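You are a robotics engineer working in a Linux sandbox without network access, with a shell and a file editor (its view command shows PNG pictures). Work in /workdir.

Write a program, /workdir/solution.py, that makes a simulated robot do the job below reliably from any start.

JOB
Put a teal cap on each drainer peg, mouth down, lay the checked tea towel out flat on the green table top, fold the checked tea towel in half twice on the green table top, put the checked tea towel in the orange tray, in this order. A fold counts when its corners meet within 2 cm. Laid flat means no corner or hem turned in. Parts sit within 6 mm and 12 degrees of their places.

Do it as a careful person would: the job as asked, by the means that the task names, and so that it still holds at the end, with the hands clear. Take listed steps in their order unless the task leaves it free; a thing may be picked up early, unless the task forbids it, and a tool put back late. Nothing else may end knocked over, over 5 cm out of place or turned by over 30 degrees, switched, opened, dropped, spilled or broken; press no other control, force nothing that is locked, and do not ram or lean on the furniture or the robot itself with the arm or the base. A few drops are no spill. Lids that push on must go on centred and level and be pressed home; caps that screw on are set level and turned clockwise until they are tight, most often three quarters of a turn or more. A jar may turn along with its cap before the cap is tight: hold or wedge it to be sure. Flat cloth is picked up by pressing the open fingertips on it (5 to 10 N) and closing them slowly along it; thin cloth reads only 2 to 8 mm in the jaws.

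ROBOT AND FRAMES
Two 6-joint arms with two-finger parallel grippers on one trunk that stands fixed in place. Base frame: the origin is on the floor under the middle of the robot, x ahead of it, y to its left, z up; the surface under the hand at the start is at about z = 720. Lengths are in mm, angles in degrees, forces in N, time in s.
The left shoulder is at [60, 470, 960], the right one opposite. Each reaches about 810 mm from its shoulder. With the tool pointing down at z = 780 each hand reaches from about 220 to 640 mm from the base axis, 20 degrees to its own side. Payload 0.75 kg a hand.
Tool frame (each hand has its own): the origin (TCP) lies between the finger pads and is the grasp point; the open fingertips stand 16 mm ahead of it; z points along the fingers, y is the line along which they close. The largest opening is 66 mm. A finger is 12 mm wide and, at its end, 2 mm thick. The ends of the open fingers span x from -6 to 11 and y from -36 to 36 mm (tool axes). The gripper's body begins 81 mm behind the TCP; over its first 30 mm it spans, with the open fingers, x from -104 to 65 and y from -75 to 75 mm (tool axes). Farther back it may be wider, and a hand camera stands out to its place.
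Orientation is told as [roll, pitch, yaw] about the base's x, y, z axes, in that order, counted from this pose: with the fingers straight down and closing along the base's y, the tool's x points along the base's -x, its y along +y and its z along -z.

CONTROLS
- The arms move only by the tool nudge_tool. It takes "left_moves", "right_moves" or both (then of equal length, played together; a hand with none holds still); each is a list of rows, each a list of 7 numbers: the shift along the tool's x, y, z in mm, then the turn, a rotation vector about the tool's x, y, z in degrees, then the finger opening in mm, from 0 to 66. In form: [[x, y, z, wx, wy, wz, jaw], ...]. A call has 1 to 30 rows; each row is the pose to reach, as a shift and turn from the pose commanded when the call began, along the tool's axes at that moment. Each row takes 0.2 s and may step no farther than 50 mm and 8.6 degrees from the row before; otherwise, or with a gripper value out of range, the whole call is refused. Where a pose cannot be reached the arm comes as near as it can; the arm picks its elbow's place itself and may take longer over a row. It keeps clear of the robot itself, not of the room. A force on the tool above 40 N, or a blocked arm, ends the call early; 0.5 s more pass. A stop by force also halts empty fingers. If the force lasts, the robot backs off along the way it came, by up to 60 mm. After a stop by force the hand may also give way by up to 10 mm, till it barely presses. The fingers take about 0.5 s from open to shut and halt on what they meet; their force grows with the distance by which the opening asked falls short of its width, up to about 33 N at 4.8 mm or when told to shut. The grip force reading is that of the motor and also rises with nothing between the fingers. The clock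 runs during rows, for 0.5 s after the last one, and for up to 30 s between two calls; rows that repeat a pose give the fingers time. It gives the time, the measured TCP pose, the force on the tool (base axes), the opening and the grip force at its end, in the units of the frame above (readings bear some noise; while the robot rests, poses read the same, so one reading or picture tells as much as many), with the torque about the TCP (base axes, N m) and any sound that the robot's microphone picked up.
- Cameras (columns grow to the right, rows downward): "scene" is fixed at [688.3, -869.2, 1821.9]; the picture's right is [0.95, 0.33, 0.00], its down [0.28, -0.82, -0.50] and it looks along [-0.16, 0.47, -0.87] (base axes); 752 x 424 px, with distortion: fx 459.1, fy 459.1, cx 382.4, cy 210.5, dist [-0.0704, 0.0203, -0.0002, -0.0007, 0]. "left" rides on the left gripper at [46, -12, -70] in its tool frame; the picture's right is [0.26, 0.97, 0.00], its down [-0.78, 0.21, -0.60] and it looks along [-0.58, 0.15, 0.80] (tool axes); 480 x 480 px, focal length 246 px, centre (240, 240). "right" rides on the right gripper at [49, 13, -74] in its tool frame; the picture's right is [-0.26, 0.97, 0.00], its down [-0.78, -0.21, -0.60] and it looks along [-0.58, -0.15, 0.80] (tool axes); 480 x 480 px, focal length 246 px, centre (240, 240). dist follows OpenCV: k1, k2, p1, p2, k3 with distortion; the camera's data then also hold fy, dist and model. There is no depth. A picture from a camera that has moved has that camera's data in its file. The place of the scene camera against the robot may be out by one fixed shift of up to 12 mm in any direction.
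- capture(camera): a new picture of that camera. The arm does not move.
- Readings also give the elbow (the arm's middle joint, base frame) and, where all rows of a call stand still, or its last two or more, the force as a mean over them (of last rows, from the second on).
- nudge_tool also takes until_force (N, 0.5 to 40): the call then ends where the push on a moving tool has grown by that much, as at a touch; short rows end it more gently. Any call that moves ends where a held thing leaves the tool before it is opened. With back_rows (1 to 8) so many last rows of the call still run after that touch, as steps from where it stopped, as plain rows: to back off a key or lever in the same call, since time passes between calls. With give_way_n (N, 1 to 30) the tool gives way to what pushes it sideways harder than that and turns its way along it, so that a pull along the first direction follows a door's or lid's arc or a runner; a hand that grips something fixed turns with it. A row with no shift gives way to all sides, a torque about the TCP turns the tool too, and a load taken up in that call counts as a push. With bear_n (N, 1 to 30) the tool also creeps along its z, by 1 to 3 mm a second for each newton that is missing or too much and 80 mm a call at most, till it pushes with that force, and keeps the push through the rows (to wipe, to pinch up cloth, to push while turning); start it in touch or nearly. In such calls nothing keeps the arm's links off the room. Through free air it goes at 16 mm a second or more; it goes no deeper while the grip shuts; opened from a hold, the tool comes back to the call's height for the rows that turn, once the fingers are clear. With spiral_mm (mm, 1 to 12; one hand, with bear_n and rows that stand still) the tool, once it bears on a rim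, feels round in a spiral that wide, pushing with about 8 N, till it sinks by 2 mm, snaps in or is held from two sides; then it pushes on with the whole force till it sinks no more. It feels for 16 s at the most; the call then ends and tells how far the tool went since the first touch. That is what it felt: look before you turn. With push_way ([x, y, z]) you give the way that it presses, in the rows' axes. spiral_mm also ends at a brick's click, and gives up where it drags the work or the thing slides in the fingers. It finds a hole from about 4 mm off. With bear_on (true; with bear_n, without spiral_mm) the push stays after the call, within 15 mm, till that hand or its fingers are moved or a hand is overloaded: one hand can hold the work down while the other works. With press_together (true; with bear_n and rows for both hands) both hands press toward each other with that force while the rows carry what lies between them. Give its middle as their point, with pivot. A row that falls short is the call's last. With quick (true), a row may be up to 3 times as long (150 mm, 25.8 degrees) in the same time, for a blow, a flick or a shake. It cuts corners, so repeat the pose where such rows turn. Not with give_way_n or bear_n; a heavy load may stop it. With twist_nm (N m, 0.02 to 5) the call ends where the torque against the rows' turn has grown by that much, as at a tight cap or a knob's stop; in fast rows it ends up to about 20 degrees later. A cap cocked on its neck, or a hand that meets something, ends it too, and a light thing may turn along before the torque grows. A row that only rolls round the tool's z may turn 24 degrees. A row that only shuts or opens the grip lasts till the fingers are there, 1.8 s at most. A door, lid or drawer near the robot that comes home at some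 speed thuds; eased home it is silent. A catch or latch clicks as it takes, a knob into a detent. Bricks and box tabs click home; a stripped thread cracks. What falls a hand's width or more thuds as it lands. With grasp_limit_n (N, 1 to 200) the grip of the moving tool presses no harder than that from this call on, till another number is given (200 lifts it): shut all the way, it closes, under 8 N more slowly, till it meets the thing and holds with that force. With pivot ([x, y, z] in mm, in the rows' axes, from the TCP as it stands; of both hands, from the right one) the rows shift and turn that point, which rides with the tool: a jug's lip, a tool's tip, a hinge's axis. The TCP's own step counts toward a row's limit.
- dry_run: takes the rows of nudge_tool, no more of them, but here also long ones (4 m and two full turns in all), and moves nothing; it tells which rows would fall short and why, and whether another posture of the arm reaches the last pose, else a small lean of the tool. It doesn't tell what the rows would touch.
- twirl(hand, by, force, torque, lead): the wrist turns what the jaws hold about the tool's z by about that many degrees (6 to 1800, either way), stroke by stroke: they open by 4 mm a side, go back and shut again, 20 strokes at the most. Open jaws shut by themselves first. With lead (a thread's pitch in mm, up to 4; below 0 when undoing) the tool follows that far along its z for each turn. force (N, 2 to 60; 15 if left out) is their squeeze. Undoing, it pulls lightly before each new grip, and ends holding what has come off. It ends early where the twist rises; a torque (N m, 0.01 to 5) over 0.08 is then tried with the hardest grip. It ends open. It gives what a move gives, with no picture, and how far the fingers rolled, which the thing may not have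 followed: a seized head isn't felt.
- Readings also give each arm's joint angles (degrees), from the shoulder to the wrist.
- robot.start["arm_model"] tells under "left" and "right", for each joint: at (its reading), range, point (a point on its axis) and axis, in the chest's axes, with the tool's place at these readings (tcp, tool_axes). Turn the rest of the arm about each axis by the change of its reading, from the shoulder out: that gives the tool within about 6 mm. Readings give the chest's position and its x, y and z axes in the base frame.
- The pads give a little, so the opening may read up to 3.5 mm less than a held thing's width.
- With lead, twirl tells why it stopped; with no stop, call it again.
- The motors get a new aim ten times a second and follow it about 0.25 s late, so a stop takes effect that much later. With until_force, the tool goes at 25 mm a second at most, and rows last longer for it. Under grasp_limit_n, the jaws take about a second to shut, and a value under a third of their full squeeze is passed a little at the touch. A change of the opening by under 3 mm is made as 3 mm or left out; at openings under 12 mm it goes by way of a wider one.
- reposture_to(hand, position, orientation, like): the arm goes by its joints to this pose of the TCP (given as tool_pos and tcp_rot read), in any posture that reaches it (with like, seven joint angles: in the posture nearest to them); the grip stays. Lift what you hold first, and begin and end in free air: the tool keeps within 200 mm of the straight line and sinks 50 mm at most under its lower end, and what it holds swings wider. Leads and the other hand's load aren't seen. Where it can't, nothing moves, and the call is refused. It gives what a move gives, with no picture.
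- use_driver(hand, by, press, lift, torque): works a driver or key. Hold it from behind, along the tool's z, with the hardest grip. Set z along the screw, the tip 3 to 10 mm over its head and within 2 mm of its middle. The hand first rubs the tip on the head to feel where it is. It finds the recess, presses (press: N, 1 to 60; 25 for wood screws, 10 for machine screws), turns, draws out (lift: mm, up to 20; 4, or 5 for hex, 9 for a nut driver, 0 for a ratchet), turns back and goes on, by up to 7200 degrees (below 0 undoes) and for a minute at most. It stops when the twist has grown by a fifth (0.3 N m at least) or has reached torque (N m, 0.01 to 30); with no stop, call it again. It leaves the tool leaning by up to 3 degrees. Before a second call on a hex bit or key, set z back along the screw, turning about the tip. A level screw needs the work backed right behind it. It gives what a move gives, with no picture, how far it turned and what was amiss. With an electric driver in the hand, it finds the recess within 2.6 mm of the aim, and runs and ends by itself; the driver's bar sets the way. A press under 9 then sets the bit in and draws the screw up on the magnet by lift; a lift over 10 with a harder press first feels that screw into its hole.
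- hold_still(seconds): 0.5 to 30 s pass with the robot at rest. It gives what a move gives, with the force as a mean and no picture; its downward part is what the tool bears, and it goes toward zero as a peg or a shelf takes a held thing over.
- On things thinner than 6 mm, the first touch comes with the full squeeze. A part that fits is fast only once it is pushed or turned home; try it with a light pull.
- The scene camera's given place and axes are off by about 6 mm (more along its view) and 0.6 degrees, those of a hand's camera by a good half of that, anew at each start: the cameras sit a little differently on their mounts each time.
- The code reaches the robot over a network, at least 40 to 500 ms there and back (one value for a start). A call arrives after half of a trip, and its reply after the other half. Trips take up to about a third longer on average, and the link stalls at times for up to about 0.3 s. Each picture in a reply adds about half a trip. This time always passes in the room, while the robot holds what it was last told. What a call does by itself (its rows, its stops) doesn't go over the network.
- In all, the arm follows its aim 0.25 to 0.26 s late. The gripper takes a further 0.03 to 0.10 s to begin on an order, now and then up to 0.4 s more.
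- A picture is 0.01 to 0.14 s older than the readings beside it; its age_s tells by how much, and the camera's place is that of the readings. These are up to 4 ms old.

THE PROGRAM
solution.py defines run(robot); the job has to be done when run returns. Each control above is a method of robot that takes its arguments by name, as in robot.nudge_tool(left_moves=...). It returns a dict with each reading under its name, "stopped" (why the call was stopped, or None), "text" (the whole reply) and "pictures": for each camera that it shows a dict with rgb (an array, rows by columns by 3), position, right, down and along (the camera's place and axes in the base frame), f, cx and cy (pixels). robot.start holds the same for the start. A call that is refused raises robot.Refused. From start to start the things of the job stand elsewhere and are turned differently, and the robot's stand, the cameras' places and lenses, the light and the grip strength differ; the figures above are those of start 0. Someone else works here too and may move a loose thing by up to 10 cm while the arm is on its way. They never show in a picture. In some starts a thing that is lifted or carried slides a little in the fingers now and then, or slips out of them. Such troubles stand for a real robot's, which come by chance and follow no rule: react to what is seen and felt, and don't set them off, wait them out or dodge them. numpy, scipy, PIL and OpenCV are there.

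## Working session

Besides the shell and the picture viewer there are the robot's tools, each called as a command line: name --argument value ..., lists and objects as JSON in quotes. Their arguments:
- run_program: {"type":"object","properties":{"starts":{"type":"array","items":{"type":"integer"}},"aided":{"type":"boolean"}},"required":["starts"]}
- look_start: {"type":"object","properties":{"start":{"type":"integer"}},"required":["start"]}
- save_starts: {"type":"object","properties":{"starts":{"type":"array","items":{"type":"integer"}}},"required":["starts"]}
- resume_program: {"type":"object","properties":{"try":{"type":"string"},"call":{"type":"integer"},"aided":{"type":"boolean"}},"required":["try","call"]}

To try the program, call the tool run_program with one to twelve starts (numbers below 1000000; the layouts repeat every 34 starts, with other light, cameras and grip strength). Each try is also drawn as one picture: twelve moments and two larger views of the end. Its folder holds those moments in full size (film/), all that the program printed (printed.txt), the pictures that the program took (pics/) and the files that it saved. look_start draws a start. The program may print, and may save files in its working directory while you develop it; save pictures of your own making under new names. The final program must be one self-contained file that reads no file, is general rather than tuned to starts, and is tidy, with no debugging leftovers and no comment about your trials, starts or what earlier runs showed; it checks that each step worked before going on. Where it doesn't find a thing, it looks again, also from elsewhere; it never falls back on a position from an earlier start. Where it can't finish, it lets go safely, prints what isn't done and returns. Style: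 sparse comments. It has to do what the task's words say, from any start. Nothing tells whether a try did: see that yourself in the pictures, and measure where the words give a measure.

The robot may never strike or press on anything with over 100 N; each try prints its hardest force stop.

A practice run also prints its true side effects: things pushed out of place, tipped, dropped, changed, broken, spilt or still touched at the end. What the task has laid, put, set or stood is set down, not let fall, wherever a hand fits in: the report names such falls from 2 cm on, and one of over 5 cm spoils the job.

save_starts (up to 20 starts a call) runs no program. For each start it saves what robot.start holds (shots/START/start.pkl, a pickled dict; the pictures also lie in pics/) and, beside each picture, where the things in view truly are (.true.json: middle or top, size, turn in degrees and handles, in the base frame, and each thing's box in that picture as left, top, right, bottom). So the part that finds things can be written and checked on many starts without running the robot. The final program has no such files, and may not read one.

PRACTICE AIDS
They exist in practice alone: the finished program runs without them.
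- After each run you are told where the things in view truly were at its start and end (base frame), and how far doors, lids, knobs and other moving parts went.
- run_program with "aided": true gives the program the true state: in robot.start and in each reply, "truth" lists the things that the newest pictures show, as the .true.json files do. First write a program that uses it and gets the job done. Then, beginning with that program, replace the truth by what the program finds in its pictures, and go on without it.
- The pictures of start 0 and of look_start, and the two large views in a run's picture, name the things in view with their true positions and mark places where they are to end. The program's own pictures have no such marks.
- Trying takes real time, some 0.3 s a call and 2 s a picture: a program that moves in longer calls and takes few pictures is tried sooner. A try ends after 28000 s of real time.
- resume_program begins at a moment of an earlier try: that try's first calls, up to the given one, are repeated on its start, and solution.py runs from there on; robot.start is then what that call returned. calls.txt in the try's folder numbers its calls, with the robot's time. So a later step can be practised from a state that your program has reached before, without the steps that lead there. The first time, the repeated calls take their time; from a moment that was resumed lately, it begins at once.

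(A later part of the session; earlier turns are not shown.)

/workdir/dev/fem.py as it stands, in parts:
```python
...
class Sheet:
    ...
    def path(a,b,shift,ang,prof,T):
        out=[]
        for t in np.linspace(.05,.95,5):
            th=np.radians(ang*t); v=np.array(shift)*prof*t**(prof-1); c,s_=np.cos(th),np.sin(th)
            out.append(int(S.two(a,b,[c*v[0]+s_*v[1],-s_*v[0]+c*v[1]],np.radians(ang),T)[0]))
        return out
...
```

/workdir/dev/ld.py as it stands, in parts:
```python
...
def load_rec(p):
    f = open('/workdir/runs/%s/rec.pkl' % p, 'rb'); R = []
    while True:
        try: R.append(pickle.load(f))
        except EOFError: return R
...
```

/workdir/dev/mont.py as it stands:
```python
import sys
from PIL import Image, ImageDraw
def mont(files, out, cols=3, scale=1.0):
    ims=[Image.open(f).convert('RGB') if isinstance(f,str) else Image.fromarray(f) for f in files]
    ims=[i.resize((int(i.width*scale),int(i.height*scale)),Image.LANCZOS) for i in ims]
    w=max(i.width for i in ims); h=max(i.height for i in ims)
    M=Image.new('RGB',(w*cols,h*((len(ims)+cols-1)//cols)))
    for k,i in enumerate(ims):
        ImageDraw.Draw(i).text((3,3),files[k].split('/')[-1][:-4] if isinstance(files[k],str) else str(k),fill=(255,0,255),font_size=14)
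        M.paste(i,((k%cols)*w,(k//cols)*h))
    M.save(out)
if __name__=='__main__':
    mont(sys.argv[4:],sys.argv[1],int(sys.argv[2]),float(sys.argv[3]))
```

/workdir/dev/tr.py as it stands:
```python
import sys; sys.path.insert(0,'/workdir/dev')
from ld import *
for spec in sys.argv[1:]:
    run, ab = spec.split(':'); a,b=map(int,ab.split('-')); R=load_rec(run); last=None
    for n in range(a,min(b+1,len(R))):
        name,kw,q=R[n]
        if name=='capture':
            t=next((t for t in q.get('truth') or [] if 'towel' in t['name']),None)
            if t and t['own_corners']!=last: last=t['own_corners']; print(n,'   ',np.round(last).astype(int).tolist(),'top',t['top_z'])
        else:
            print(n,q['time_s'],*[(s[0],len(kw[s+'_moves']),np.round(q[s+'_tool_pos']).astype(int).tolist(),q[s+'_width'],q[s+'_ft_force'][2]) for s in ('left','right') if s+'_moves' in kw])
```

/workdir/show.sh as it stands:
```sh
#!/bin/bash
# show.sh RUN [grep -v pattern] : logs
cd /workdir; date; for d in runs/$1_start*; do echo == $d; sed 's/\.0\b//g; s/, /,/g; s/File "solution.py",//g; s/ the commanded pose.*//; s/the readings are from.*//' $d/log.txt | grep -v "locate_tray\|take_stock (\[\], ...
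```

```bash
cd /workdir && ./show.sh 028; cat dev/dbg.py dev/dbg2.py; ls runs/028_start3 runs/028_start3/film
```

```text
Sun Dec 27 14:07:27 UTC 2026
== runs/028_start1
24 inspect flat [420,238] top 5 [311,316,439,463,545,551]
39 inspect flat [414,154] top 5 [313,315,462,435,567,527]
52 inspect flat [414,120] top 6 [315,315,460,460,571,544]
65 pinch [(2.2,[1,0,0,9]),(5,[1,1,2,11])]
VARIANT {}
74 inspect strip [504,129,2] 87 top 22 gaps [-20,-33] [-13,-1] len 459
87 inspect strip [491,-2,2] -1 top 16 gaps [-36,-15] [-15,-3] len 461
    corners [[264,-13],[728,-6],[738,141],[265,145]]
   !! 111 nudge_tool ['stops so far: 1,the hardest at 40 N','stopped in row 1 (right hand): the force on the tool passed its limit at 40 N (
    scoop right [[-1,1,2,4,44]] [[2,0,1,14,43.4]] [[11,-11,2,18,43.7]] [[11,-10,-1,16,36.9]]
    one strip [467,-8,1] -3 top 22 gaps [-25,-19] [-27,-20] len 434
   !! 120 nudge_tool ['stops so far: 2,the hardest at 43 N','stopped in row 6 (left hand): the force on the tool passed its limit at 43 N (
    scoop left [[-2,0,1,4,35.6]] [[1,1,0,8,35.3]] [[3,22,0,2,35.6]] [[2,22,0,1,0]]
    top strip [390,-23,65] 2 top 263 gaps [49,-39] [-111,-89] len 352
    down at [462,-3,26] [[24,3,50],[33,-65,-24],[149,36,-24],[-205,27,0]] open 0.33 top 75 max 355
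    far [247,-11,247,-11,247] half 54 [[1,-1,-1,-1,0],[-1,1,-1,-1,2.5]]
138 inspect at [471,-36,7] [[55,-30,-6],[10,-60,-6],[143,20,-6],[-208,70,18]] open 0.32 top 47 max 355
152 inspect at [574,45,7] [[48,39,-6],[58,-13,-6],[43,133,-6],[-149,-160,18]] open 0.32 top 46 max 351
166 inspect at [563,75,7] [[36,51,-6],[57,15,-6],[-18,143,-6],[-75,-208,18]] open 0.33 top 45 max 356
    scoop right [[1,-1,3,3,43.7]] [[2,3,6,11,42.2]] [[5,-5,3,10,42.8]] [[0,-2,-5,4,2.8]]
    over at [611,-124,15] [[25,46,-14],[41,6,-14],[1,149,-14],[-66,-202,42]] open 0.35 top 64 max 362
END 366.6 at [629,-274,16] [[4,55,17],[43,11,-8],[30,139,-15],[-78,-204,6]] open 0.35 top 51 max 360
== runs/028_start10
24 inspect flat [449,201] top 4 [315,317,454,428,564,519]
37 inspect flat [460,76] top 3 [314,316,463,456,567,548]
48 pinch [(6.1,[2,0,0,13]),(2.2,[2,3,1,8])]
VARIANT {'b': 60,'w': 36}
57 inspect strip [562,70,2] 88 top 16 gaps [-14,0] [-13,-1] len 462
70 inspect strip [490,-61,2] 0 top 16 gaps [-14,0] [-14,-2] len 461
    corners [[269,-73],[729,-58],[745,90],[268,85]]
   !! 93 nudge_tool ['stops so far: 1,the hardest at 40 N','stopped in row 5 (right hand): the force on the tool passed its limit at 40 N (
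    scoop right [[0,0,1,2,35.9]] [[2,0,1,12,35.4]] [[5,-22,1,-1,35.9]] [[5,-22,1,-1,0]]
    one strip [483,-60,2] 0 top 16 gaps [-15,0] [-14,-2] len 452
   !! 103 nudge_tool ['stops so far: 2,the hardest at 44 N','stopped in row 5 (left hand): the force on the tool passed its limit at 44 N (
    scoop left [[1,-1,3,3,36]] [[1,-1,1,12,35.5]] [[2,20,1,1,35.9]] [[2,20,1,-1,1.6]]
    top strip [408,24,59] -25 top 262 gaps [-25,-29] [-10,-6] len 313
    down at [450,8,10] [[-76,21,-2],[78,-47,-7],[91,-46,-9],[-93,73,18]] open 0.26 top 47 max 221
    far [225,24,225,24,225] half 55 [[-1,0,-2,4,1.6],[0,-1,-1,5,0]]
120 inspect at [450,11,9] [[-77,18,-2],[79,-45,-6],[93,-45,-8],[-94,72,17]] open 0.27 top 49 max 222
134 inspect at [590,37,11] [[-20,-78,-4],[48,77,1],[44,91,-10],[-72,-91,14]] open 0.25 top 42 max 217
   !! 144 nudge_tool ['stops so far: 3,the hardest at 44 N','stopped in row 1 (right hand): the force on the tool passed its limit at 40 N (
    scoop right [[0,0,-3,4,43.9]] [[2,-3,1,10,43.4]] [[11,-19,1,16,43.8]] [[10,-19,-1,15,36.8]]
    over at [631,-266,19] [[-14,-70,4],[46,68,-17],[46,86,-18],[-78,-84,31]] open 0.23 top 76 max 215
END 266.5 at [636,-394,13] [[-8,-78,-2],[42,82,-4],[42,98,-4],[-75,-102,11]] open 0.28 top 46 max 232
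== runs/028_start11
24 inspect flat [493,166] top 3 [316,316,462,462,570,550]
39 inspect flat [463,69] top 3 [313,317,463,462,570,549]
52 pinch [(4.3,[1,0,0,12]),(4,[0,4,0,10])]
VARIANT {'hump': False,'ins': 14}
61 inspect strip [556,71,2] 89 top 15 gaps [-14,-3] [-11,-1] len 463
74 inspect strip [490,-59,2] 0 top 16 gaps [-13,-2] [-12,-1] len 462
    corners [[262,-65],[724,-61],[737,87],[270,97]]
   !! 92 nudge_tool ['stops so far: 1,the hardest at 44 N','stopped in row 4 (right hand): the force on the tool passed its limit at 44 N (
    scoop right [[-1,-1,-2,-3,43.6]] [[-2,-1,0,12,42.8]] [[0,-27,1,7,43.6]] [[-1,-29,0,-2,0]]
    one strip [490,-59,2] 0 top 16 gaps [-13,-2] [-12,-1] len 462
   !! 101 nudge_tool ['stops so far: 2,the hardest at 44 N','stopped in row 6 (left hand): the force on the tool passed its limit at 43 N (
    scoop left [[0,-1,-1,-6,35.6]] [[2,-1,0,9,34.9]] [[4,20,1,2,35.6]] [[2,20,1,0,0]]
    top strip [490,-59,2] 0 top 16 gaps [-13,-2] [-12,-1] len 462
TROUBLE the left hand cannot reach [676.  72. 742.]
== runs/028_start15
24 inspect flat [464,190] top 3 [316,316,462,462,570,550]
38 inspect flat [408,120] top 3 [314,316,463,456,566,548]
50 pinch [(4.3,[2,-1,1,11]),(3.5,[0,1,0,10])]
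VARIANT {'g': 60}
59 inspect strip [510,122,2] 89 top 16 gaps [-12,-1] [-14,-5] len 461
72 inspect strip [488,-10,2] 0 top 16 gaps [-12,0] [-14,-5] len 459
    corners [[267,-17],[729,-5],[744,140],[266,140]]
    scoop right [[1,1,3,2,44]] [[0,1,0,6,43.5]] [[10,-7,0,9,43.7]] [[1,1,-2,5,3]]
    one strip [478,-10,2] -1 top 40 gaps [-27,7] [-14,-6] len 444
   !! 103 nudge_tool ['stops so far: 1,the hardest at 42 N','stopped in row 6 (left hand): the force on the tool passed its limit at 42 N (
    scoop left [[0,-1,2,3,36.2]] [[0,0,1,10,35.4]] [[1,21,1,11,35.9]] [[2,21,2,0,0]]
    top strip [370,-40,118] 1 top 277 gaps [0,-9] [-10,-3] len 336
    down at [470,-3,21] [[31,67,19],[12,-36,-18],[26,-31,-20],[-70,-1,19]] open 0.23 top 48 max 122
    far [174,-24,174,-24,174] half 54 [[0,0,0,3,0],[0,0,1,3,2.7]]
121 inspect at [474,-11,13] [[48,49,19],[8,-28,-10],[22,-23,-12],[-78,3,3]] open 0.24 top 47 max 135
125 change 405
134 inspect at [574,129,8] [[-37,60,9],[29,3,-5],[26,16,-7],[-18,-79,4]] open 0.23 top 46 max 140
    scoop right [[0,1,2,4,44]] [[1,-2,1,9,43.5]] [[11,-14,1,13,43.7]] [[-1,-3,-7,4,6.5]]
    over at [600,-149,10] [[-47,61,-6],[25,8,-8],[22,25,-10],[1,-93,22]] open 0.22 top 71 max 164
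END 326.8 at [600,-279,8] [[-49,58,-4],[24,12,-2],[21,29,-4],[4,-100,8]] open 0.25 top 47 max 167
== runs/028_start2
24 inspect flat [410,263] top 5 [296,317,422,460,528,543]
TROUBLE the towel is out of reach
== runs/028_start3
24 inspect flat [446,198] top 3 [317,316,463,463,570,551]
38 inspect flat [410,118] top 16 [315,317,462,445,559,546]
53 pinch [(1.9,[1,-1,1,11]),(2.2,[1,0,2,11])]
VARIANT {'gather': 44}
62 inspect strip [514,125,2] 89 top 16 gaps [-12,1] [-13,-3] len 461
75 inspect strip [488,-8,2] 0 top 15 gaps [-12,1] [-14,-3] len 460
    corners [[268,-14],[728,1],[737,148],[265,144]]
    scoop right [[0,0,2,3,44.2]] [[1,0,2,10,43.2]] [[11,-8,2,13,43.8]] [[-2,-1,-6,5,2.9]]
    one strip [480,-14,2] 0 top 29 gaps [-18,2] [-14,-2] len 427
   !! 108 nudge_tool ['stops so far: 1,the hardest at 40 N','stopped in row 6 (left hand): the force on the tool passed its limit at 40 N (
    scoop left [[1,-1,2,3,35.8]] [[-1,0,1,12,34.9]] [[4,17,1,-1,35.8]] [[3,17,1,-1,1.6]]
    top strip [368,-29,112] -2 top 272 gaps [-2,-7] [-10,-1] len 315
    down at [448,-9,24] [[-38,20,26],[29,-26,-21],[43,-24,-23],[-33,31,17]] open 0.24 top 55 max 104
    far [173,-24,173,-24,173] half 54 [[0,0,-1,4,1.6],[1,0,1,2,2.6]]
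125 inspect at [457,-38,16] [[-22,-8,15],[20,-2,-12],[33,-1,-15],[-30,10,11]] open 0.25 top 36 max 69
138 inspect at [591,102,8] [[9,-9,1],[0,9,-6],[3,22,-7],[-11,-23,12]] open 0.21 top 40 max 51
    scoop right [[-1,0,1,-5,44.2]] [[2,-1,3,8,43.8]] [[10,-11,3,9,43.8]] [[0,-2,-1,4,5.8]]
    over at [630,-188,22] [[15,-2,14],[-3,12,-16],[-3,26,-21],[-8,-36,24]] open 0.21 top 74 max 76
END 321.4 at [636,-322,10] [[12,-22,3],[-4,26,-2],[-2,36,-5],[-6,-39,4]] open 0.25 top 34 max 76
== runs/028_start6
24 inspect flat [458,210] top 5 [291,317,416,459,521,541]
37 inspect flat [460,76] top 29 [315,316,439,415,562,498]
45 smooth (3,50)
49 inspect flat [462,80] top 22 [315,315,430,461,563,528]
58 smooth (1,36)
62 inspect flat [457,80] top 14 [310,311,459,457,568,539]
73 pinch [(3.9,[1,-1,1,12]),(2.3,[2,2,2,10])]
VARIANT {'gather': 28}
82 inspect strip [557,69,2] 88 top 16 gaps [-16,11] [-15,-3] len 462
95 inspect strip [490,-54,2] -1 top 17 gaps [-16,13] [-16,-3] len 454
    corners [[265,-64],[722,-54],[743,91],[264,94]]
   !! 120 nudge_tool ['stops so far: 1,the hardest at 40 N','stopped in row 5 (right hand): the force on the tool passed its limit at 40 N (
    scoop right [[1,0,1,-2,43.7]] [[0,1,1,10,42.9]] [[3,-20,1,-2,43.3]] [[3,-20,1,-1,0]]
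    one strip [488,-55,2] 0 top 17 gaps [-16,12] [-15,-3] len 453
   !! 130 nudge_tool ['stops so far: 2,the hardest at 43 N','stopped in row 5 (left hand): the force on the tool passed its limit at 43 N (
    scoop left [[0,0,3,3,35.9]] [[-1,0,1,15,34.7]] [[-1,21,2,0,35.9]] [[-1,21,2,1,0]]
    top strip [488,-55,2] 0 top 17 gaps [-16,12] [-15,-3] len 453
TROUBLE the left hand cannot reach [675.  75. 742.]
== runs/028_start8
24 inspect flat [455,214] top 3 [316,316,463,463,570,551]
37 inspect flat [412,120] top 3 [313,315,459,456,564,546]
48 pinch [(2.6,[1,0,0,8]),(3.8,[2,2,3,11])]
VARIANT {'scoop': 12}
57 inspect strip [512,128,2] 90 top 16 gaps [-12,-1] [-13,-2] len 462
71 inspect strip [486,-5,2] 0 top 16 gaps [-12,0] [-13,-3] len 460
    corners [[258,5],[733,5],[745,151],[275,166]]
    scoop right [[0,0,2,3,44.1]] [[2,2,3,10,43.5]] [[9,-5,3,14,43.5]] [[-1,-1,-4,4,8.7]]
    one strip [474,-8,2] -2 top 33 gaps [-12,-7] [-13,-2] len 431
   !! 92 nudge_tool ['stops so far: 1,the hardest at 45 N','stopped in row 6 (left hand): the force on the tool passed its limit at 45 N (
    scoop left [[0,-1,0,4,36]] [[0,2,0,6,35.1]] [[2,27,0,2,36]] [[2,27,0,1,0]]
    top strip [370,-35,119] -7 top 269 gaps [-1,-16] [-10,-2] len 341
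    down at [478,-23,37] [[-2,20,44],[6,-27,-34],[20,-27,-36],[-24,33,26]] open 0.24 top 81 max 96
    far [189,-47,189,-47,189] half 54 [[-1,0,-1,4,0],[0,0,1,4,2.6]]
109 inspect at [478,-61,9] [[5,-3,2],[2,-7,-6],[15,-7,-8],[-22,17,13]] open 0.25 top 35 max 49
113 change 918
122 inspect at [616,132,10] [[3,7,2],[6,0,-6],[7,14,-8],[-16,-20,12]] open 0.24 top 35 max 46
    scoop right [[0,0,4,2,44.1]] [[1,0,5,13,43.5]] [[10,-12,5,15,43.8]] [[0,0,-3,7,3.5]]
    over at [628,-184,24] [[6,1,6],[2,12,2],[2,15,-22],[-10,-29,14]] open 0.21 top 71 max 58
END 312.1 at [638,-314,9] [[7,-4,1],[3,10,-2],[2,26,-4],[-11,-32,6]] open 0.25 top 41 max 60


# ---- development only
import os, pickle, time, sys, traceback
np.set_printoptions(precision=1, suppress=True, linewidth=200)
import re
START = int(re.search(r'start(\d+)', os.getcwd()).group(1)) if 'start' in os.getcwd() else -1
FIRST = 0
def log(*a):
    with open('log.txt', 'a') as f: print(*a, file=f)
def load_rec(p):
    f = open(p, 'rb'); R = []
    while True:
        try: R.append(pickle.load(f))
        except EOFError: return R
class Spy:
    def __init__(s, robot):
        s.r = robot; s.start = robot.start; s.Refused = robot.Refused; s.n = 0; s.t = 0; s.old = []; s.jump = None; s.stage = FIRST
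        if type(robot).__name__ == 'Fake':
            s.old = robot.old; s.start = s.old[0][2]
        elif 'arm_model' not in robot.start or robot.start.get('time_s', 0) > 0:
            base, s.stage = [l.split() for l in open('/workdir/dev/resume.txt') if l.split()[0].endswith('start%d' % START)][-1]
            s.old = load_rec('/workdir/runs/%s/rec.pkl' % base)[:20]; s.start = s.old[0][2]; s.jump = robot.start
        s.truth = s.start.get('truth')
        s.rec = open('rec.pkl', 'wb'); pickle.dump(('start', {}, s.start), s.rec)
    def __getattr__(s, name):
        def call(**kw):
            s.n += 1
            if s.n < len(s.old):
                assert s.old[s.n][0] == name and s.old[s.n][1].get('camera') == kw.get('camera'), ('replay differs', s.n, name, s.old[s.n][0])
                q = s.old[s.n][2]
                if s.n == len(s.old) - 1: log('---- live from call', s.n + 1)
            else:
                q = getattr(s.r, name)(**kw)
            if name == 'capture' and q.get('truth'): s.truth = q['truth']
            s.t = q.get('time_s', s.t)
            if q.get('stopped') or 'short' in q['text'] or 'sound' in q['text']:
                log('   !!', s.n, name, [l[:150] for l in q['text'].split('\n') if not l.startswith(('left_', 'right_', 'chest', 'time_s')) and 'joints allow' not in l])
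            pickle.dump((name, kw, q), s.rec); s.rec.flush()
            return q
        return call
    def towel(s):
        return next((t for t in s.truth or [] if 'towel' in t['name']), None)
def save(name, im):
    cv2.imwrite(name + '.jpg', np.ascontiguousarray(im[..., ::-1]), [cv2.IMWRITE_JPEG_QUALITY, 92])
def fmt(a): return np.round(np.array(a, float), 1).tolist()
class Lab:
    def __init__(s, robot):
        s.robot = Spy(robot); s.hands = Hands(s.robot); s.rig = Rig(s.robot, s.hands)
        T = {t['name']: t for t in s.robot.truth}
        s.rig.survey()
        s.off = np.r_[s.rig.board[:2] - T['draining board']['centre'][:2], 0] + [1, 0, 0]
        s.k = 0
    def corners(s):
        return np.array(s.robot.towel()['own_corners']) + s.off
    def snap(s, cam, tag=''):
        v = s.rig.look(cam); s.k += 1
        im = np.clip(v.rgb * (100 / v.felt_bright), 0, 255).astype(np.uint8)
        save('p%02d_%s' % (s.k, tag), im); return v
    def state(s, side, tag=''):
        a = s.hands[side]; log('   ', tag, side, 'tip', fmt(a.tip()[:3, 3]), 'miss', fmt(a.tip()[:3, 3] - a.goal[:3, 3]), 'F', fmt(a.force), 'w', a.width)
def ortho(views, lo, hi, res=1., z=722.):
    xs, ys = np.arange(hi[0], lo[0], -res), np.arange(hi[1], lo[1], -res)
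    P = at_height(np.stack(np.meshgrid(xs, ys, indexing='ij'), -1), z)
    out = np.zeros(P.shape, np.float32); best = np.zeros(P.shape[:2])
    for v in views:
        uv = v.project(P).astype(np.float32)
        d = P - v.T[:3, 3]
        q = v.sees(P) * v.f[0] / norm(d) * np.abs(unit(d)[..., 2]) ** 2
        im = cv2.remap(v.rgb, uv[..., 0], uv[..., 1], cv2.INTER_LINEAR) * (90 / v.felt_bright)
        out[q > best] = im[q > best]; best = np.maximum(q, best)
    return np.clip(out, 0, 255).astype(np.uint8)
def mark(im, lo, hi, res, pts, col=(255, 0, 0)):
    for p in pts:
        cv2.circle(im, (int((hi[1] - p[1]) / res), int((hi[0] - p[0]) / res)), 3, col, 1)
    return im
def guarded(f):
    def run(robot):
        try: f(robot)
        except Exception: log(' | '.join(l.strip() for l in traceback.format_exc().split('\n') if l.strip() and '^^' not in l and '~~' not in l)[-330:])
    return run

SPY = []; LAST = 9
def ri(a): return np.round(np.array(a, float)).astype(int).tolist() if np.isfinite(np.array(a, float)).all() else str(np.round(a))
def truth_line(kind):
    s = SPY[0]
    if not s.truth: return ''
    if kind == 'caps':
        return [ri(t['centre']) + ([t['tilt']] if t.get('tilt') else []) for t in s.truth if 'bottle' in t['name']]
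    t = s.towel()
    if not t: return 'no towel'
    C = np.array(t['own_corners']); d = lambda a, b: int(round(norm(C[a] - C[b])))
    P = [d(0, 3), d(1, 2), d(0, 1), d(3, 2), d(0, 2), d(1, 3)]
    if t['lies_open'] > .8: return 'flat %s top %d %s' % (ri(C.mean(0)[:2]), t['top_z'] - 720, P)
    if P[2] > 300:
        u = unit(C[1] + C[2] - C[0] - C[3])[:2]; M = np.array([u, across(u)])
        return 'strip %s %d top %d gaps %s %s len %d' % (ri(C.mean(0) - [0, 0, 720]), bearing(u), t['top_z'] - 720, ri(M @ (C[0] - C[3])[:2]), ri(M @ (C[1] - C[2])[:2]), P[2])
    return 'at %s %s open %.2f top %d max %d' % (ri(C.mean(0) - [0, 0, 720]), ri(C - C.mean(0)), t['lies_open'], t['top_z'] - 720, max(P))
def trace(cls, name, show=lambda s, a, r: ''):
    f = getattr(cls, name)
    def g(self, *a, **k):
        r = f(self, *a, **k)
        msg = show(self, a, r)
        if msg is not None: log(SPY[0].n, name, msg)
        return r
    setattr(cls, name, g)
def show_inspect(s, a, r):
    return truth_line('towel')
old_cloth = Cloth.__init__
def new_cloth(self, views, rig, *a, **k):
    old_cloth(self, views, rig, *a, **k); self.views = views
Cloth.__init__ = new_cloth
def snap_cloth(s, a, r):
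    lo, hi = np.array([200., -330]), np.array([740., 480])
    if r.points[:, 1].mean() < -250: lo[1], hi[1] = -700, 110
    save('c%03d' % SPY[0].n, ortho(r.views, lo, hi, 1.4))
    return show_inspect(s, a, r)
exec(open('/workdir/dev/traces.py').read())
real_run = run
@guarded
def run(robot):
    SPY.append(Spy(robot)); real_run(SPY[0]); log('END', SPY[0].t, truth_line('towel'))

old_steps = steps
def steps(hands, rig):
    s = SPY[0]
    if s.jump:
        for a in hands.arms.values():
            a.read(s.jump); a.aim = a.q.copy(); a.jaw = min(a.width, 66); a.goal = a.tip()
    return old_steps(hands, rig)[int(s.stage):LAST]
runs/028_start3:
c024.jpg
c038.jpg
c042.jpg
c062.jpg
c075.jpg
c087.jpg
c125.jpg
c138.jpg
c142.jpg
calls.txt
film
film.png
log.txt
pics
printed.txt
rec.pkl
solution.py
strip.jpg

runs/028_start3/film:
00_0s.png
01_22s.png
02_48s.png
03_68s.png
04_83s.png
05_100s.png
06_127s.png
07_158s.png
08_200s.png
09_228s.png
10_277s.png
11_322s.png
```

```bash
cd /workdir && python3 - <<'E'
import cv2,numpy as np
ims=[cv2.imread(f'runs/028_start{k}/strip.jpg') for k in (3,8,15,1)]
W=max(i.shape[1] for i in ims)
ims=[np.pad(i,((0,0),(0,W-i.shape[1]),(0,0))) for i in ims]
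M=np.vstack(ims)
cv2.imwrite('v/m.png',M[:,:240*8]); print(M.shape)
E
```

```text
(960, 2640, 3)
```

View /workdir/v/m.png

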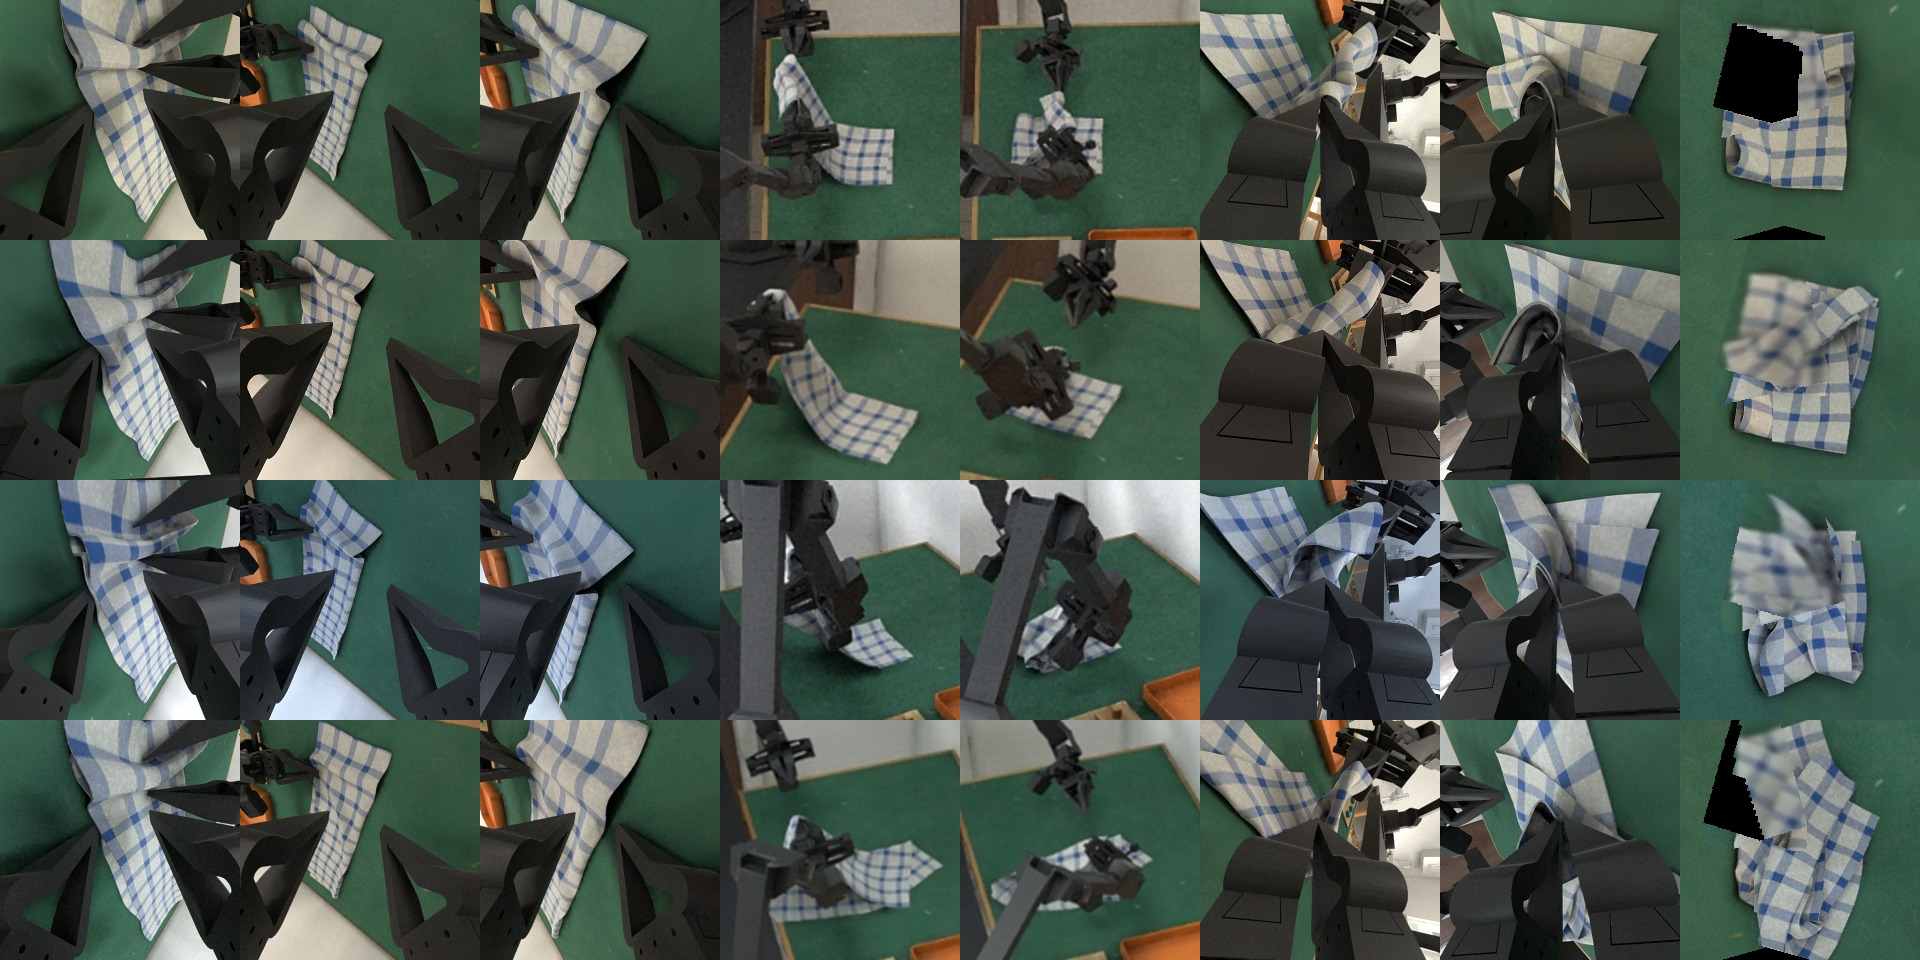

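```bash
cd /workdir && python3 dev/tr.py 028_start3:78-110 | cut -c1-220; ls runs/028_start3/pics | head -80; sed -n 360,428p dev/core.py
```

```text
78     [[252, -7, 721], [712, -10, 723], [726, -7, 721], [264, -8, 721]] top 735.0
80 157.3 ('l', 8, [483, 266, 940], 65.9, 0.7) ('r', 8, [485, -142, 937], 65.9, 0.4)
84 164.6 ('l', 13, [416, 235, 1019], 65.9, 1.8) ('r', 13, [420, -109, 1011], 65.9, 2.4)
88 173.2 ('r', 8, [330, -94, 877], 44.2, 2.9)
89 179.0 ('l', 24, [335, 67, 758], 65.9, 4.4)
90 180.2 ('l', 2, [337, 67, 756], 65.9, 1.3)
91 181.5 ('l', 2, [333, 68, 753], 65.9, -2.7)
92 184.0 ('l', 8, [334, 66, 747], 65.9, 14.0)
93 187.1 ('l', 9, [348, 61, 747], 20.2, 14.5)
94 189.1 ('r', 6, [347, -22, 759], 44.2, 5.2)
95 190.3 ('r', 2, [346, -21, 757], 44.2, 3.9)
96 191.5 ('r', 2, [348, -24, 757], 44.2, 3.0)
97 194.0 ('r', 8, [349, -20, 747], 43.2, 10.0)
98 196.2 ('r', 7, [359, -4, 747], 43.8, 13.4)
99     [[271, 11, 726], [703, -8, 723], [716, -5, 721], [283, 2, 721]] top 752.0
100 200.4 ('r', 7, [345, 3, 739], 2.9, 2.3)
101 202.3 ('l', 5, [354, 65, 804], 45.8, -6.6)
102 206.5 ('l', 17, [326, 201, 869], 45.8, -3.8) ('r', 17, [325, 2, 738], 2.9, -6.7)
103     [[258, -11, 721], [685, -16, 723], [699, -14, 721], [276, -13, 721]] top 749.0
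104 209.1 ('l', 6, [335, 163, 761], 35.8, 4.8)
105 210.3 ('l', 2, [336, 163, 760], 35.8, 4.3)
106 211.5 ('l', 2, [335, 164, 759], 35.8, 3.4)
107 213.9 ('l', 8, [334, 161, 747], 34.9, 12.4)
108 215.9 ('l', 7, [339, 156, 748], 35.8, -0.6)
109     [[256, -11, 721], [684, -17, 723], [697, -14, 721], [274, -13, 721]] top 748.0
110 218.9 ('l', 7, [337, 155, 748], 1.6, 0.1)
000_left.json
000_left.png
000_right.json
000_right.png
000_scene.json
000_scene.png
002_scene.json
002_scene.png
003_right.json
003_right.png
004_left.json
004_left.png
006_left.json
006_left.png
007_right.json
007_right.png
010_left.json
010_left.png
011_right.json
011_right.png
014_left.json
014_left.png
015_right.json
015_right.png
018_left.json
018_left.png
019_right.json
019_right.png
022_left.json
022_left.png
023_right.json
023_right.png
024_scene.json
024_scene.png
027_scene.json
027_scene.png
028_left.json
028_left.png
029_right.json
029_right.png
032_scene.json
032_scene.png
033_left.json
033_left.png
034_right.json
034_right.png
045_scene.json
045_scene.png
046_left.json
046_left.png
047_right.json
047_right.png
050_scene.json
050_scene.png
051_left.json
051_left.png
052_right.json
052_right.png
055_scene.json
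055_scene.png
056_left.json
056_left.png
057_right.json
057_right.png
077_scene.json
077_scene.png
078_left.json
078_left.png
079_right.json
079_right.png
081_scene.json
081_scene.png
082_left.json
082_left.png
083_right.json
083_right.png
091_scene.json
091_scene.png
092_left.json
092_left.png
    """Points on the edges of the fingers that the hand's camera sees against the room, and their directions."""
    edges = [([8.3, 3, 16], [17.1, 19, -25], np.linspace(.08, .6, 12)),
             ([-1, 0, 16], [8.3, 0, 16], np.linspace(.2, .8, 6)),
             ([-20.5, 5, -40], [-1, 0, 16], np.linspace(.1, .95, 16))]
    points, ways = [], []
    for sign, (a, b, shares) in itertools.product((-1, 1), edges):
        a, b = finger_points([a, b], sign, width)
        points += [a + t * (b - a) for t in shares]
        ways += [-sign * unit(b - a)] * len(shares)
    return np.array(points), np.array(ways)


FINGER_HULL = [[-2, -1, 17], [9.3, -1, 17], [9.3, 4, 17], [19, 20, -25], [24, 32, -48], [22, 45, -52],
               [-29, 5, -60], [-29, 50, -60], [-25, 0, -75]]


class View:
    """One picture, with its camera's pose and its colours sorted."""

    def __init__(self, name, picture, arm=None):
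        self.name, self.arm = name, arm
        self.rgb = picture['rgb']
        axes = np.c_[picture['right'], picture['down'], picture['along']]
        self.given = frame(picture['position'], Rotation.from_matrix(axes).as_matrix())
        self.T = self.given
        self.given_f = self.f = np.array([picture['f'], picture.get('fy', picture['f'])], float)
        self.centre = np.array([picture['cx'], picture['cy']]) - .5
        self.dist = np.array(picture.get('dist', np.zeros(5)), float)
        self.hidden = np.zeros(self.rgb.shape[:2], bool)
        if arm:
            self.q, self.width = arm.q.copy(), arm.width
        self.smooth = cv2.GaussianBlur(self.rgb.astype(np.float32), (0, 0), 1.)
        self.sort_colours()

    def sort_colours(self):
        r, g, b = np.moveaxis(np.log(self.smooth + 4), -1, 0)
        self.verdant, self.cool = 2 * g - r - b, b - r
        self.bright = self.smooth.max(2)
        felt = (self.verdant > .5) & (np.abs(self.cool - .15) < .4) & (self.bright > 30)
        self.felt_bright = 80.
        if felt.sum() > 4000:
            self.cool = self.cool - np.median(self.cool[felt]) + .17
            self.felt_bright = np.median(self.bright[felt])
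        self.green = (self.verdant > .4) & (np.abs(self.cool - .13) < .33) & (self.bright > 15)
        self.teal = (self.verdant > .55) & (self.cool > .5) & (self.bright > 25)
        self.orange = (self.cool < -1.) & (self.verdant < .5) & (self.bright > 40)
        self.wood = (self.cool < -.3) & (self.cool > -1.05) & (np.abs(self.verdant - .2) < .25) & (self.bright > 40)
        self.pale = (self.cool > -.45) & (np.abs(self.verdant) < .27) & (self.bright > .5 * self.felt_bright)
        self.blue = (self.cool > .22) & (self.verdant < .25) & (self.bright > .6 * self.felt_bright)

    def project(self, points, T=None, f=None):
        T = self.T if T is None else T
        local = (np.asarray(points, float) - T[:3, 3]) @ T[:3, :3]
        flat = local[..., :2] / np.maximum(local[..., 2:], 1.)
        if self.dist.any():
            k1, k2, p1, p2, k3 = self.dist
            x, y = flat[..., 0], flat[..., 1]
            r2 = np.minimum(x * x + y * y, 2.)
            tangential = np.stack([2 * p1 * x * y + p2 * (r2 + 2 * x * x), p1 * (r2 + 2 * y * y) + 2 * p2 * x * y], -1)
            flat = flat * (1 + r2 * (k1 + r2 * (k2 + r2 * k3)))[..., None] + tangential
        return flat * (self.f if f is None else f) + self.centre

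    def rays(self, uv):
        flat = (np.asarray(uv, float) - self.centre) / self.f
        if self.dist.any():
            flat = cv2.undistortPoints(flat.reshape(-1, 1, 2), np.eye(3), self.dist).reshape(flat.shape)
        return at_height(flat, 1.) @ self.T[:3, :3].T

    def ground(self, uv, z=TABLE_Z):
```

```bash
cd /workdir && ls runs/028_start3/pics/*.png | tail -40 | xargs -n1 basename | tr '\n' ' '; cat dev/ld.py; python3 - <<'E'
import sys,pickle,cv2,numpy as np
def load(p):
    f=open(p,'rb');R=[]
    while True:
        try:R.append(pickle.load(f))
        except EOFError:return R
ims=[]
for st,calls in ((3,[99,103,109]),(8,None)):
    R=load(f'runs/028_start{st}/rec.pkl')
    if calls is None: calls=[i for i,r in enumerate(R) if r[0]=='capture' and 80<i<96]
    print(calls)
    for c in calls[:3]:
        p=list(R[c][2]['pictures'].values())[0]['rgb']; ims.append(cv2.resize(p[:400,:],None,fx=1.3,fy=1.3))
M=np.vstack([np.hstack(ims[:3]),np.hstack(ims[3:6])])
cv2.imwrite('v/m.png',np.clip(M[...,::-1]*1.25,0,255).astype(np.uint8))
E
```

```text
077_scene.png 078_left.png 079_right.png 081_scene.png 082_left.png 083_right.png 091_scene.png 092_left.png 093_right.png 095_scene.png 096_left.png 097_right.png 099_scene.png 100_left.png 101_right.png 103_scene.png 104_left.png 105_right.png 119_right.png 124_left.png 131_left.png 135_scene.png 137_scene.png 138_left.png 141_right.png 147_scene.png 148_left.png 149_right.png 151_scene.png 152_left.png 153_right.png 161_scene.png 162_left.png 163_right.png 165_scene.png 166_left.png 167_right.png 176_right.png 179_scene.png 184_right.png """offline: rebuild the rig from a try's record"""
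import sys, os, pickle, importlib.util, numpy as np, cv2
sys.path.insert(0, '/workdir/dev')
from mont import mont
def module(*parts):
    src = ''.join(open('/workdir/dev/' + p).read() for p in parts)
    m = type(sys)('m'); exec(compile(src, 'parts', 'exec'), m.__dict__); return m
def load_rec(p):
    f = open('/workdir/runs/%s/rec.pkl' % p, 'rb'); R = []
    while True:
        try: R.append(pickle.load(f))
        except EOFError: return R
class Replay:
    def __init__(s, R): s.R = R; s.n = 0; s.start = R[0][2]
    def __getattr__(s, name):
        def call(**kw):
            s.n += 1; assert s.R[s.n][0] == name, (s.n, name, s.R[s.n][0]); return s.R[s.n][2]
        return call
def rig_of(m, run):
    r = Replay(load_rec(run)); H = m.Hands(r); rig = m.Rig(r, H); rig.survey(); return r, H, rig
def views_of(m, r, H, rig):
    """all later pictures: (call, view, truth)"""
    out = []
    while r.n + 1 < len(r.R):
        name, kw, q = r.R[r.n + 1]
        if name == 'capture': v = rig.look(kw['camera']); out.append((r.n, v, q.get('truth')))
        else:
            r.n += 1
            if 'left_width' in q:
                for a in H.arms.values(): a.read(q)
    return out
[99, 103, 109]
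[84, 88, 93]
```

View /workdir/v/m.png

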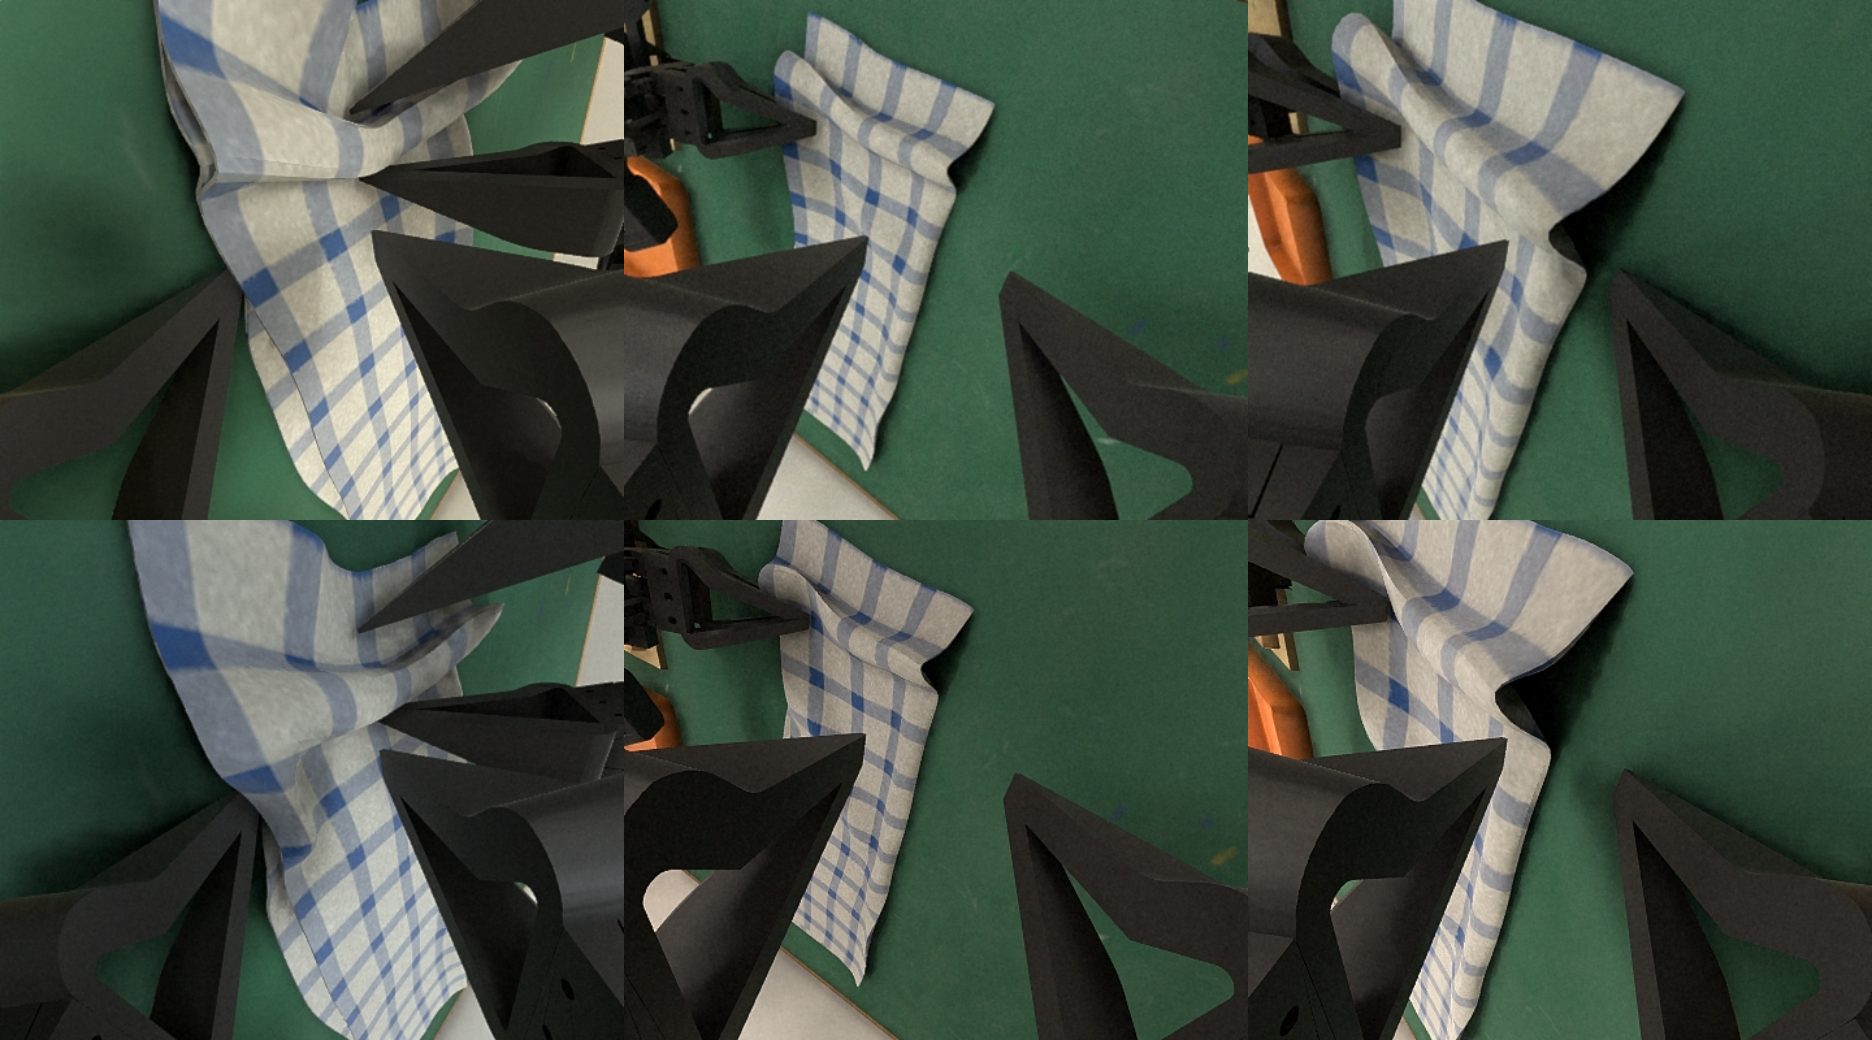

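```bash
cd /workdir && cat /tmp/snap1.txt | head -60; python3 - <<'E'
import sys; sys.path.insert(0,'dev')
from ld import *
R=load_rec('028_start1')
last=None
for i,(n,kw,q) in enumerate(R):
    for t in q.get('truth') or []:
        if 'tray' in t['name']:
            c=np.round(t['centre']).tolist()
            if c!=last: print(i,n,c,t.get('turn'),q.get('right_tool_pos')); last=c
for i in range(168,len(R)):
    q=R[i][2]; print(i,R[i][0],q.get('right_tool_pos'),q.get('right_ft_force'))
E
python3 dev/mont.py v/m.png 4 0.8 runs/028_start1/c052.jpg runs/028_start1/c074.jpg runs/028_start6/c062.jpg runs/028_start6/c082.jpg runs/028_start6/c037.jpg runs/028_start6/c049.jpg runs/028_start2/c024.jpg runs/028_start3/c038.jpg
```

```text
024_start19 rot -0.02 press R 3.4 L 8.9 shut R 3.3 (b 25) L 8.6 (b 22) gaps R [-13.   -0.1] L [-12.   -1.1]
024_start31 rot -0.42 press R -0.7 L 6.7 shut R -0.1 (b 25) L 7.5 (b 21) gaps R [-12.    1.3] L [-12.1  -2.7]
024_start4 rot -0.19 press R 1.4 L 10.3 shut R 1.2 (b 26) L 14.1 (b 23) gaps R [-9.  -1.9] L [-23.9   4.4]
027_start1 rot -0.08 press R -0.8 L 8.2 shut R -0.9 (b 25) L 8.2 (b 21) gaps R [-1.9 -8. ] L [-1.2 30. ]
027_start10 rot -0.05 press R -2.4 L 8.8 shut R -2.0 (b 24) L 6.7 (b 21) gaps R [-0.9 -6. ] L [-0.3 29. ]
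027_start11 rot -0.16 press R 1.9 L 8.9 shut R 1.9 (b 27) L 8.6 (b 21) gaps R [-11.  -2.] L [-12.  -1.]
027_start15 rot 0.11 press R -2.2 L 7.3 shut R -0.5 (b 23) L 5.9 (b 21) gaps R [-11.   -0.9] L [-13.    1.1]
027_start2 rot -0.34 press R 1.3 L 8.2 shut R 2.1 (b 27) L 10.5 (b 23) gaps R [-23.1  14.9] L [-24.   -1.2]
027_start20 rot -0.03 press R 0.8 L 7.6 shut R 4.6 (b 27) L 6.5 (b 20) gaps R [-14.   -3.8] L [-12.2 -12.9]
027_start27 rot 0.37 press R -1.8 L 12.1 shut R 0.3 (b 27) L 12.6 (b 23) gaps R [-9.   0.2] L [-8.8  7.2]
027_start3 rot 0.14 press R 0.3 L 9.7 shut R 0.5 (b 28) L 9.7 (b 24) gaps R [ 0.2 -9. ] L [ 0.4 31. ]
027_start5 rot 0.17 press R -3.6 L 9.8 shut R -3.9 (b 27) L 9.4 (b 22) gaps R [-11.   -0.8] L [-11.9   8.2]
027_start6 rot 0.01 press R -0.6 L 9.7 shut R 0.1 (b 24) L 11.2 (b 22) gaps R [-10.   -0.9] L [-30.9   5.3]
027_start7 rot 0.25 press R 1.6 L 8.6 shut R 1.0 (b 25) L 8.0 (b 21) gaps R [-7.  -1.9] L [-7.6 19.2]
027_start8 rot 0.57 press R 2.0 L 7.5 shut R 2.7 (b 26) L 7.1 (b 22) gaps R [-9. -3.] L [-7.  9.]Traceback (most recent call last):
  File "<stdin>", line 8, in <module>
KeyError: 'centre'
```

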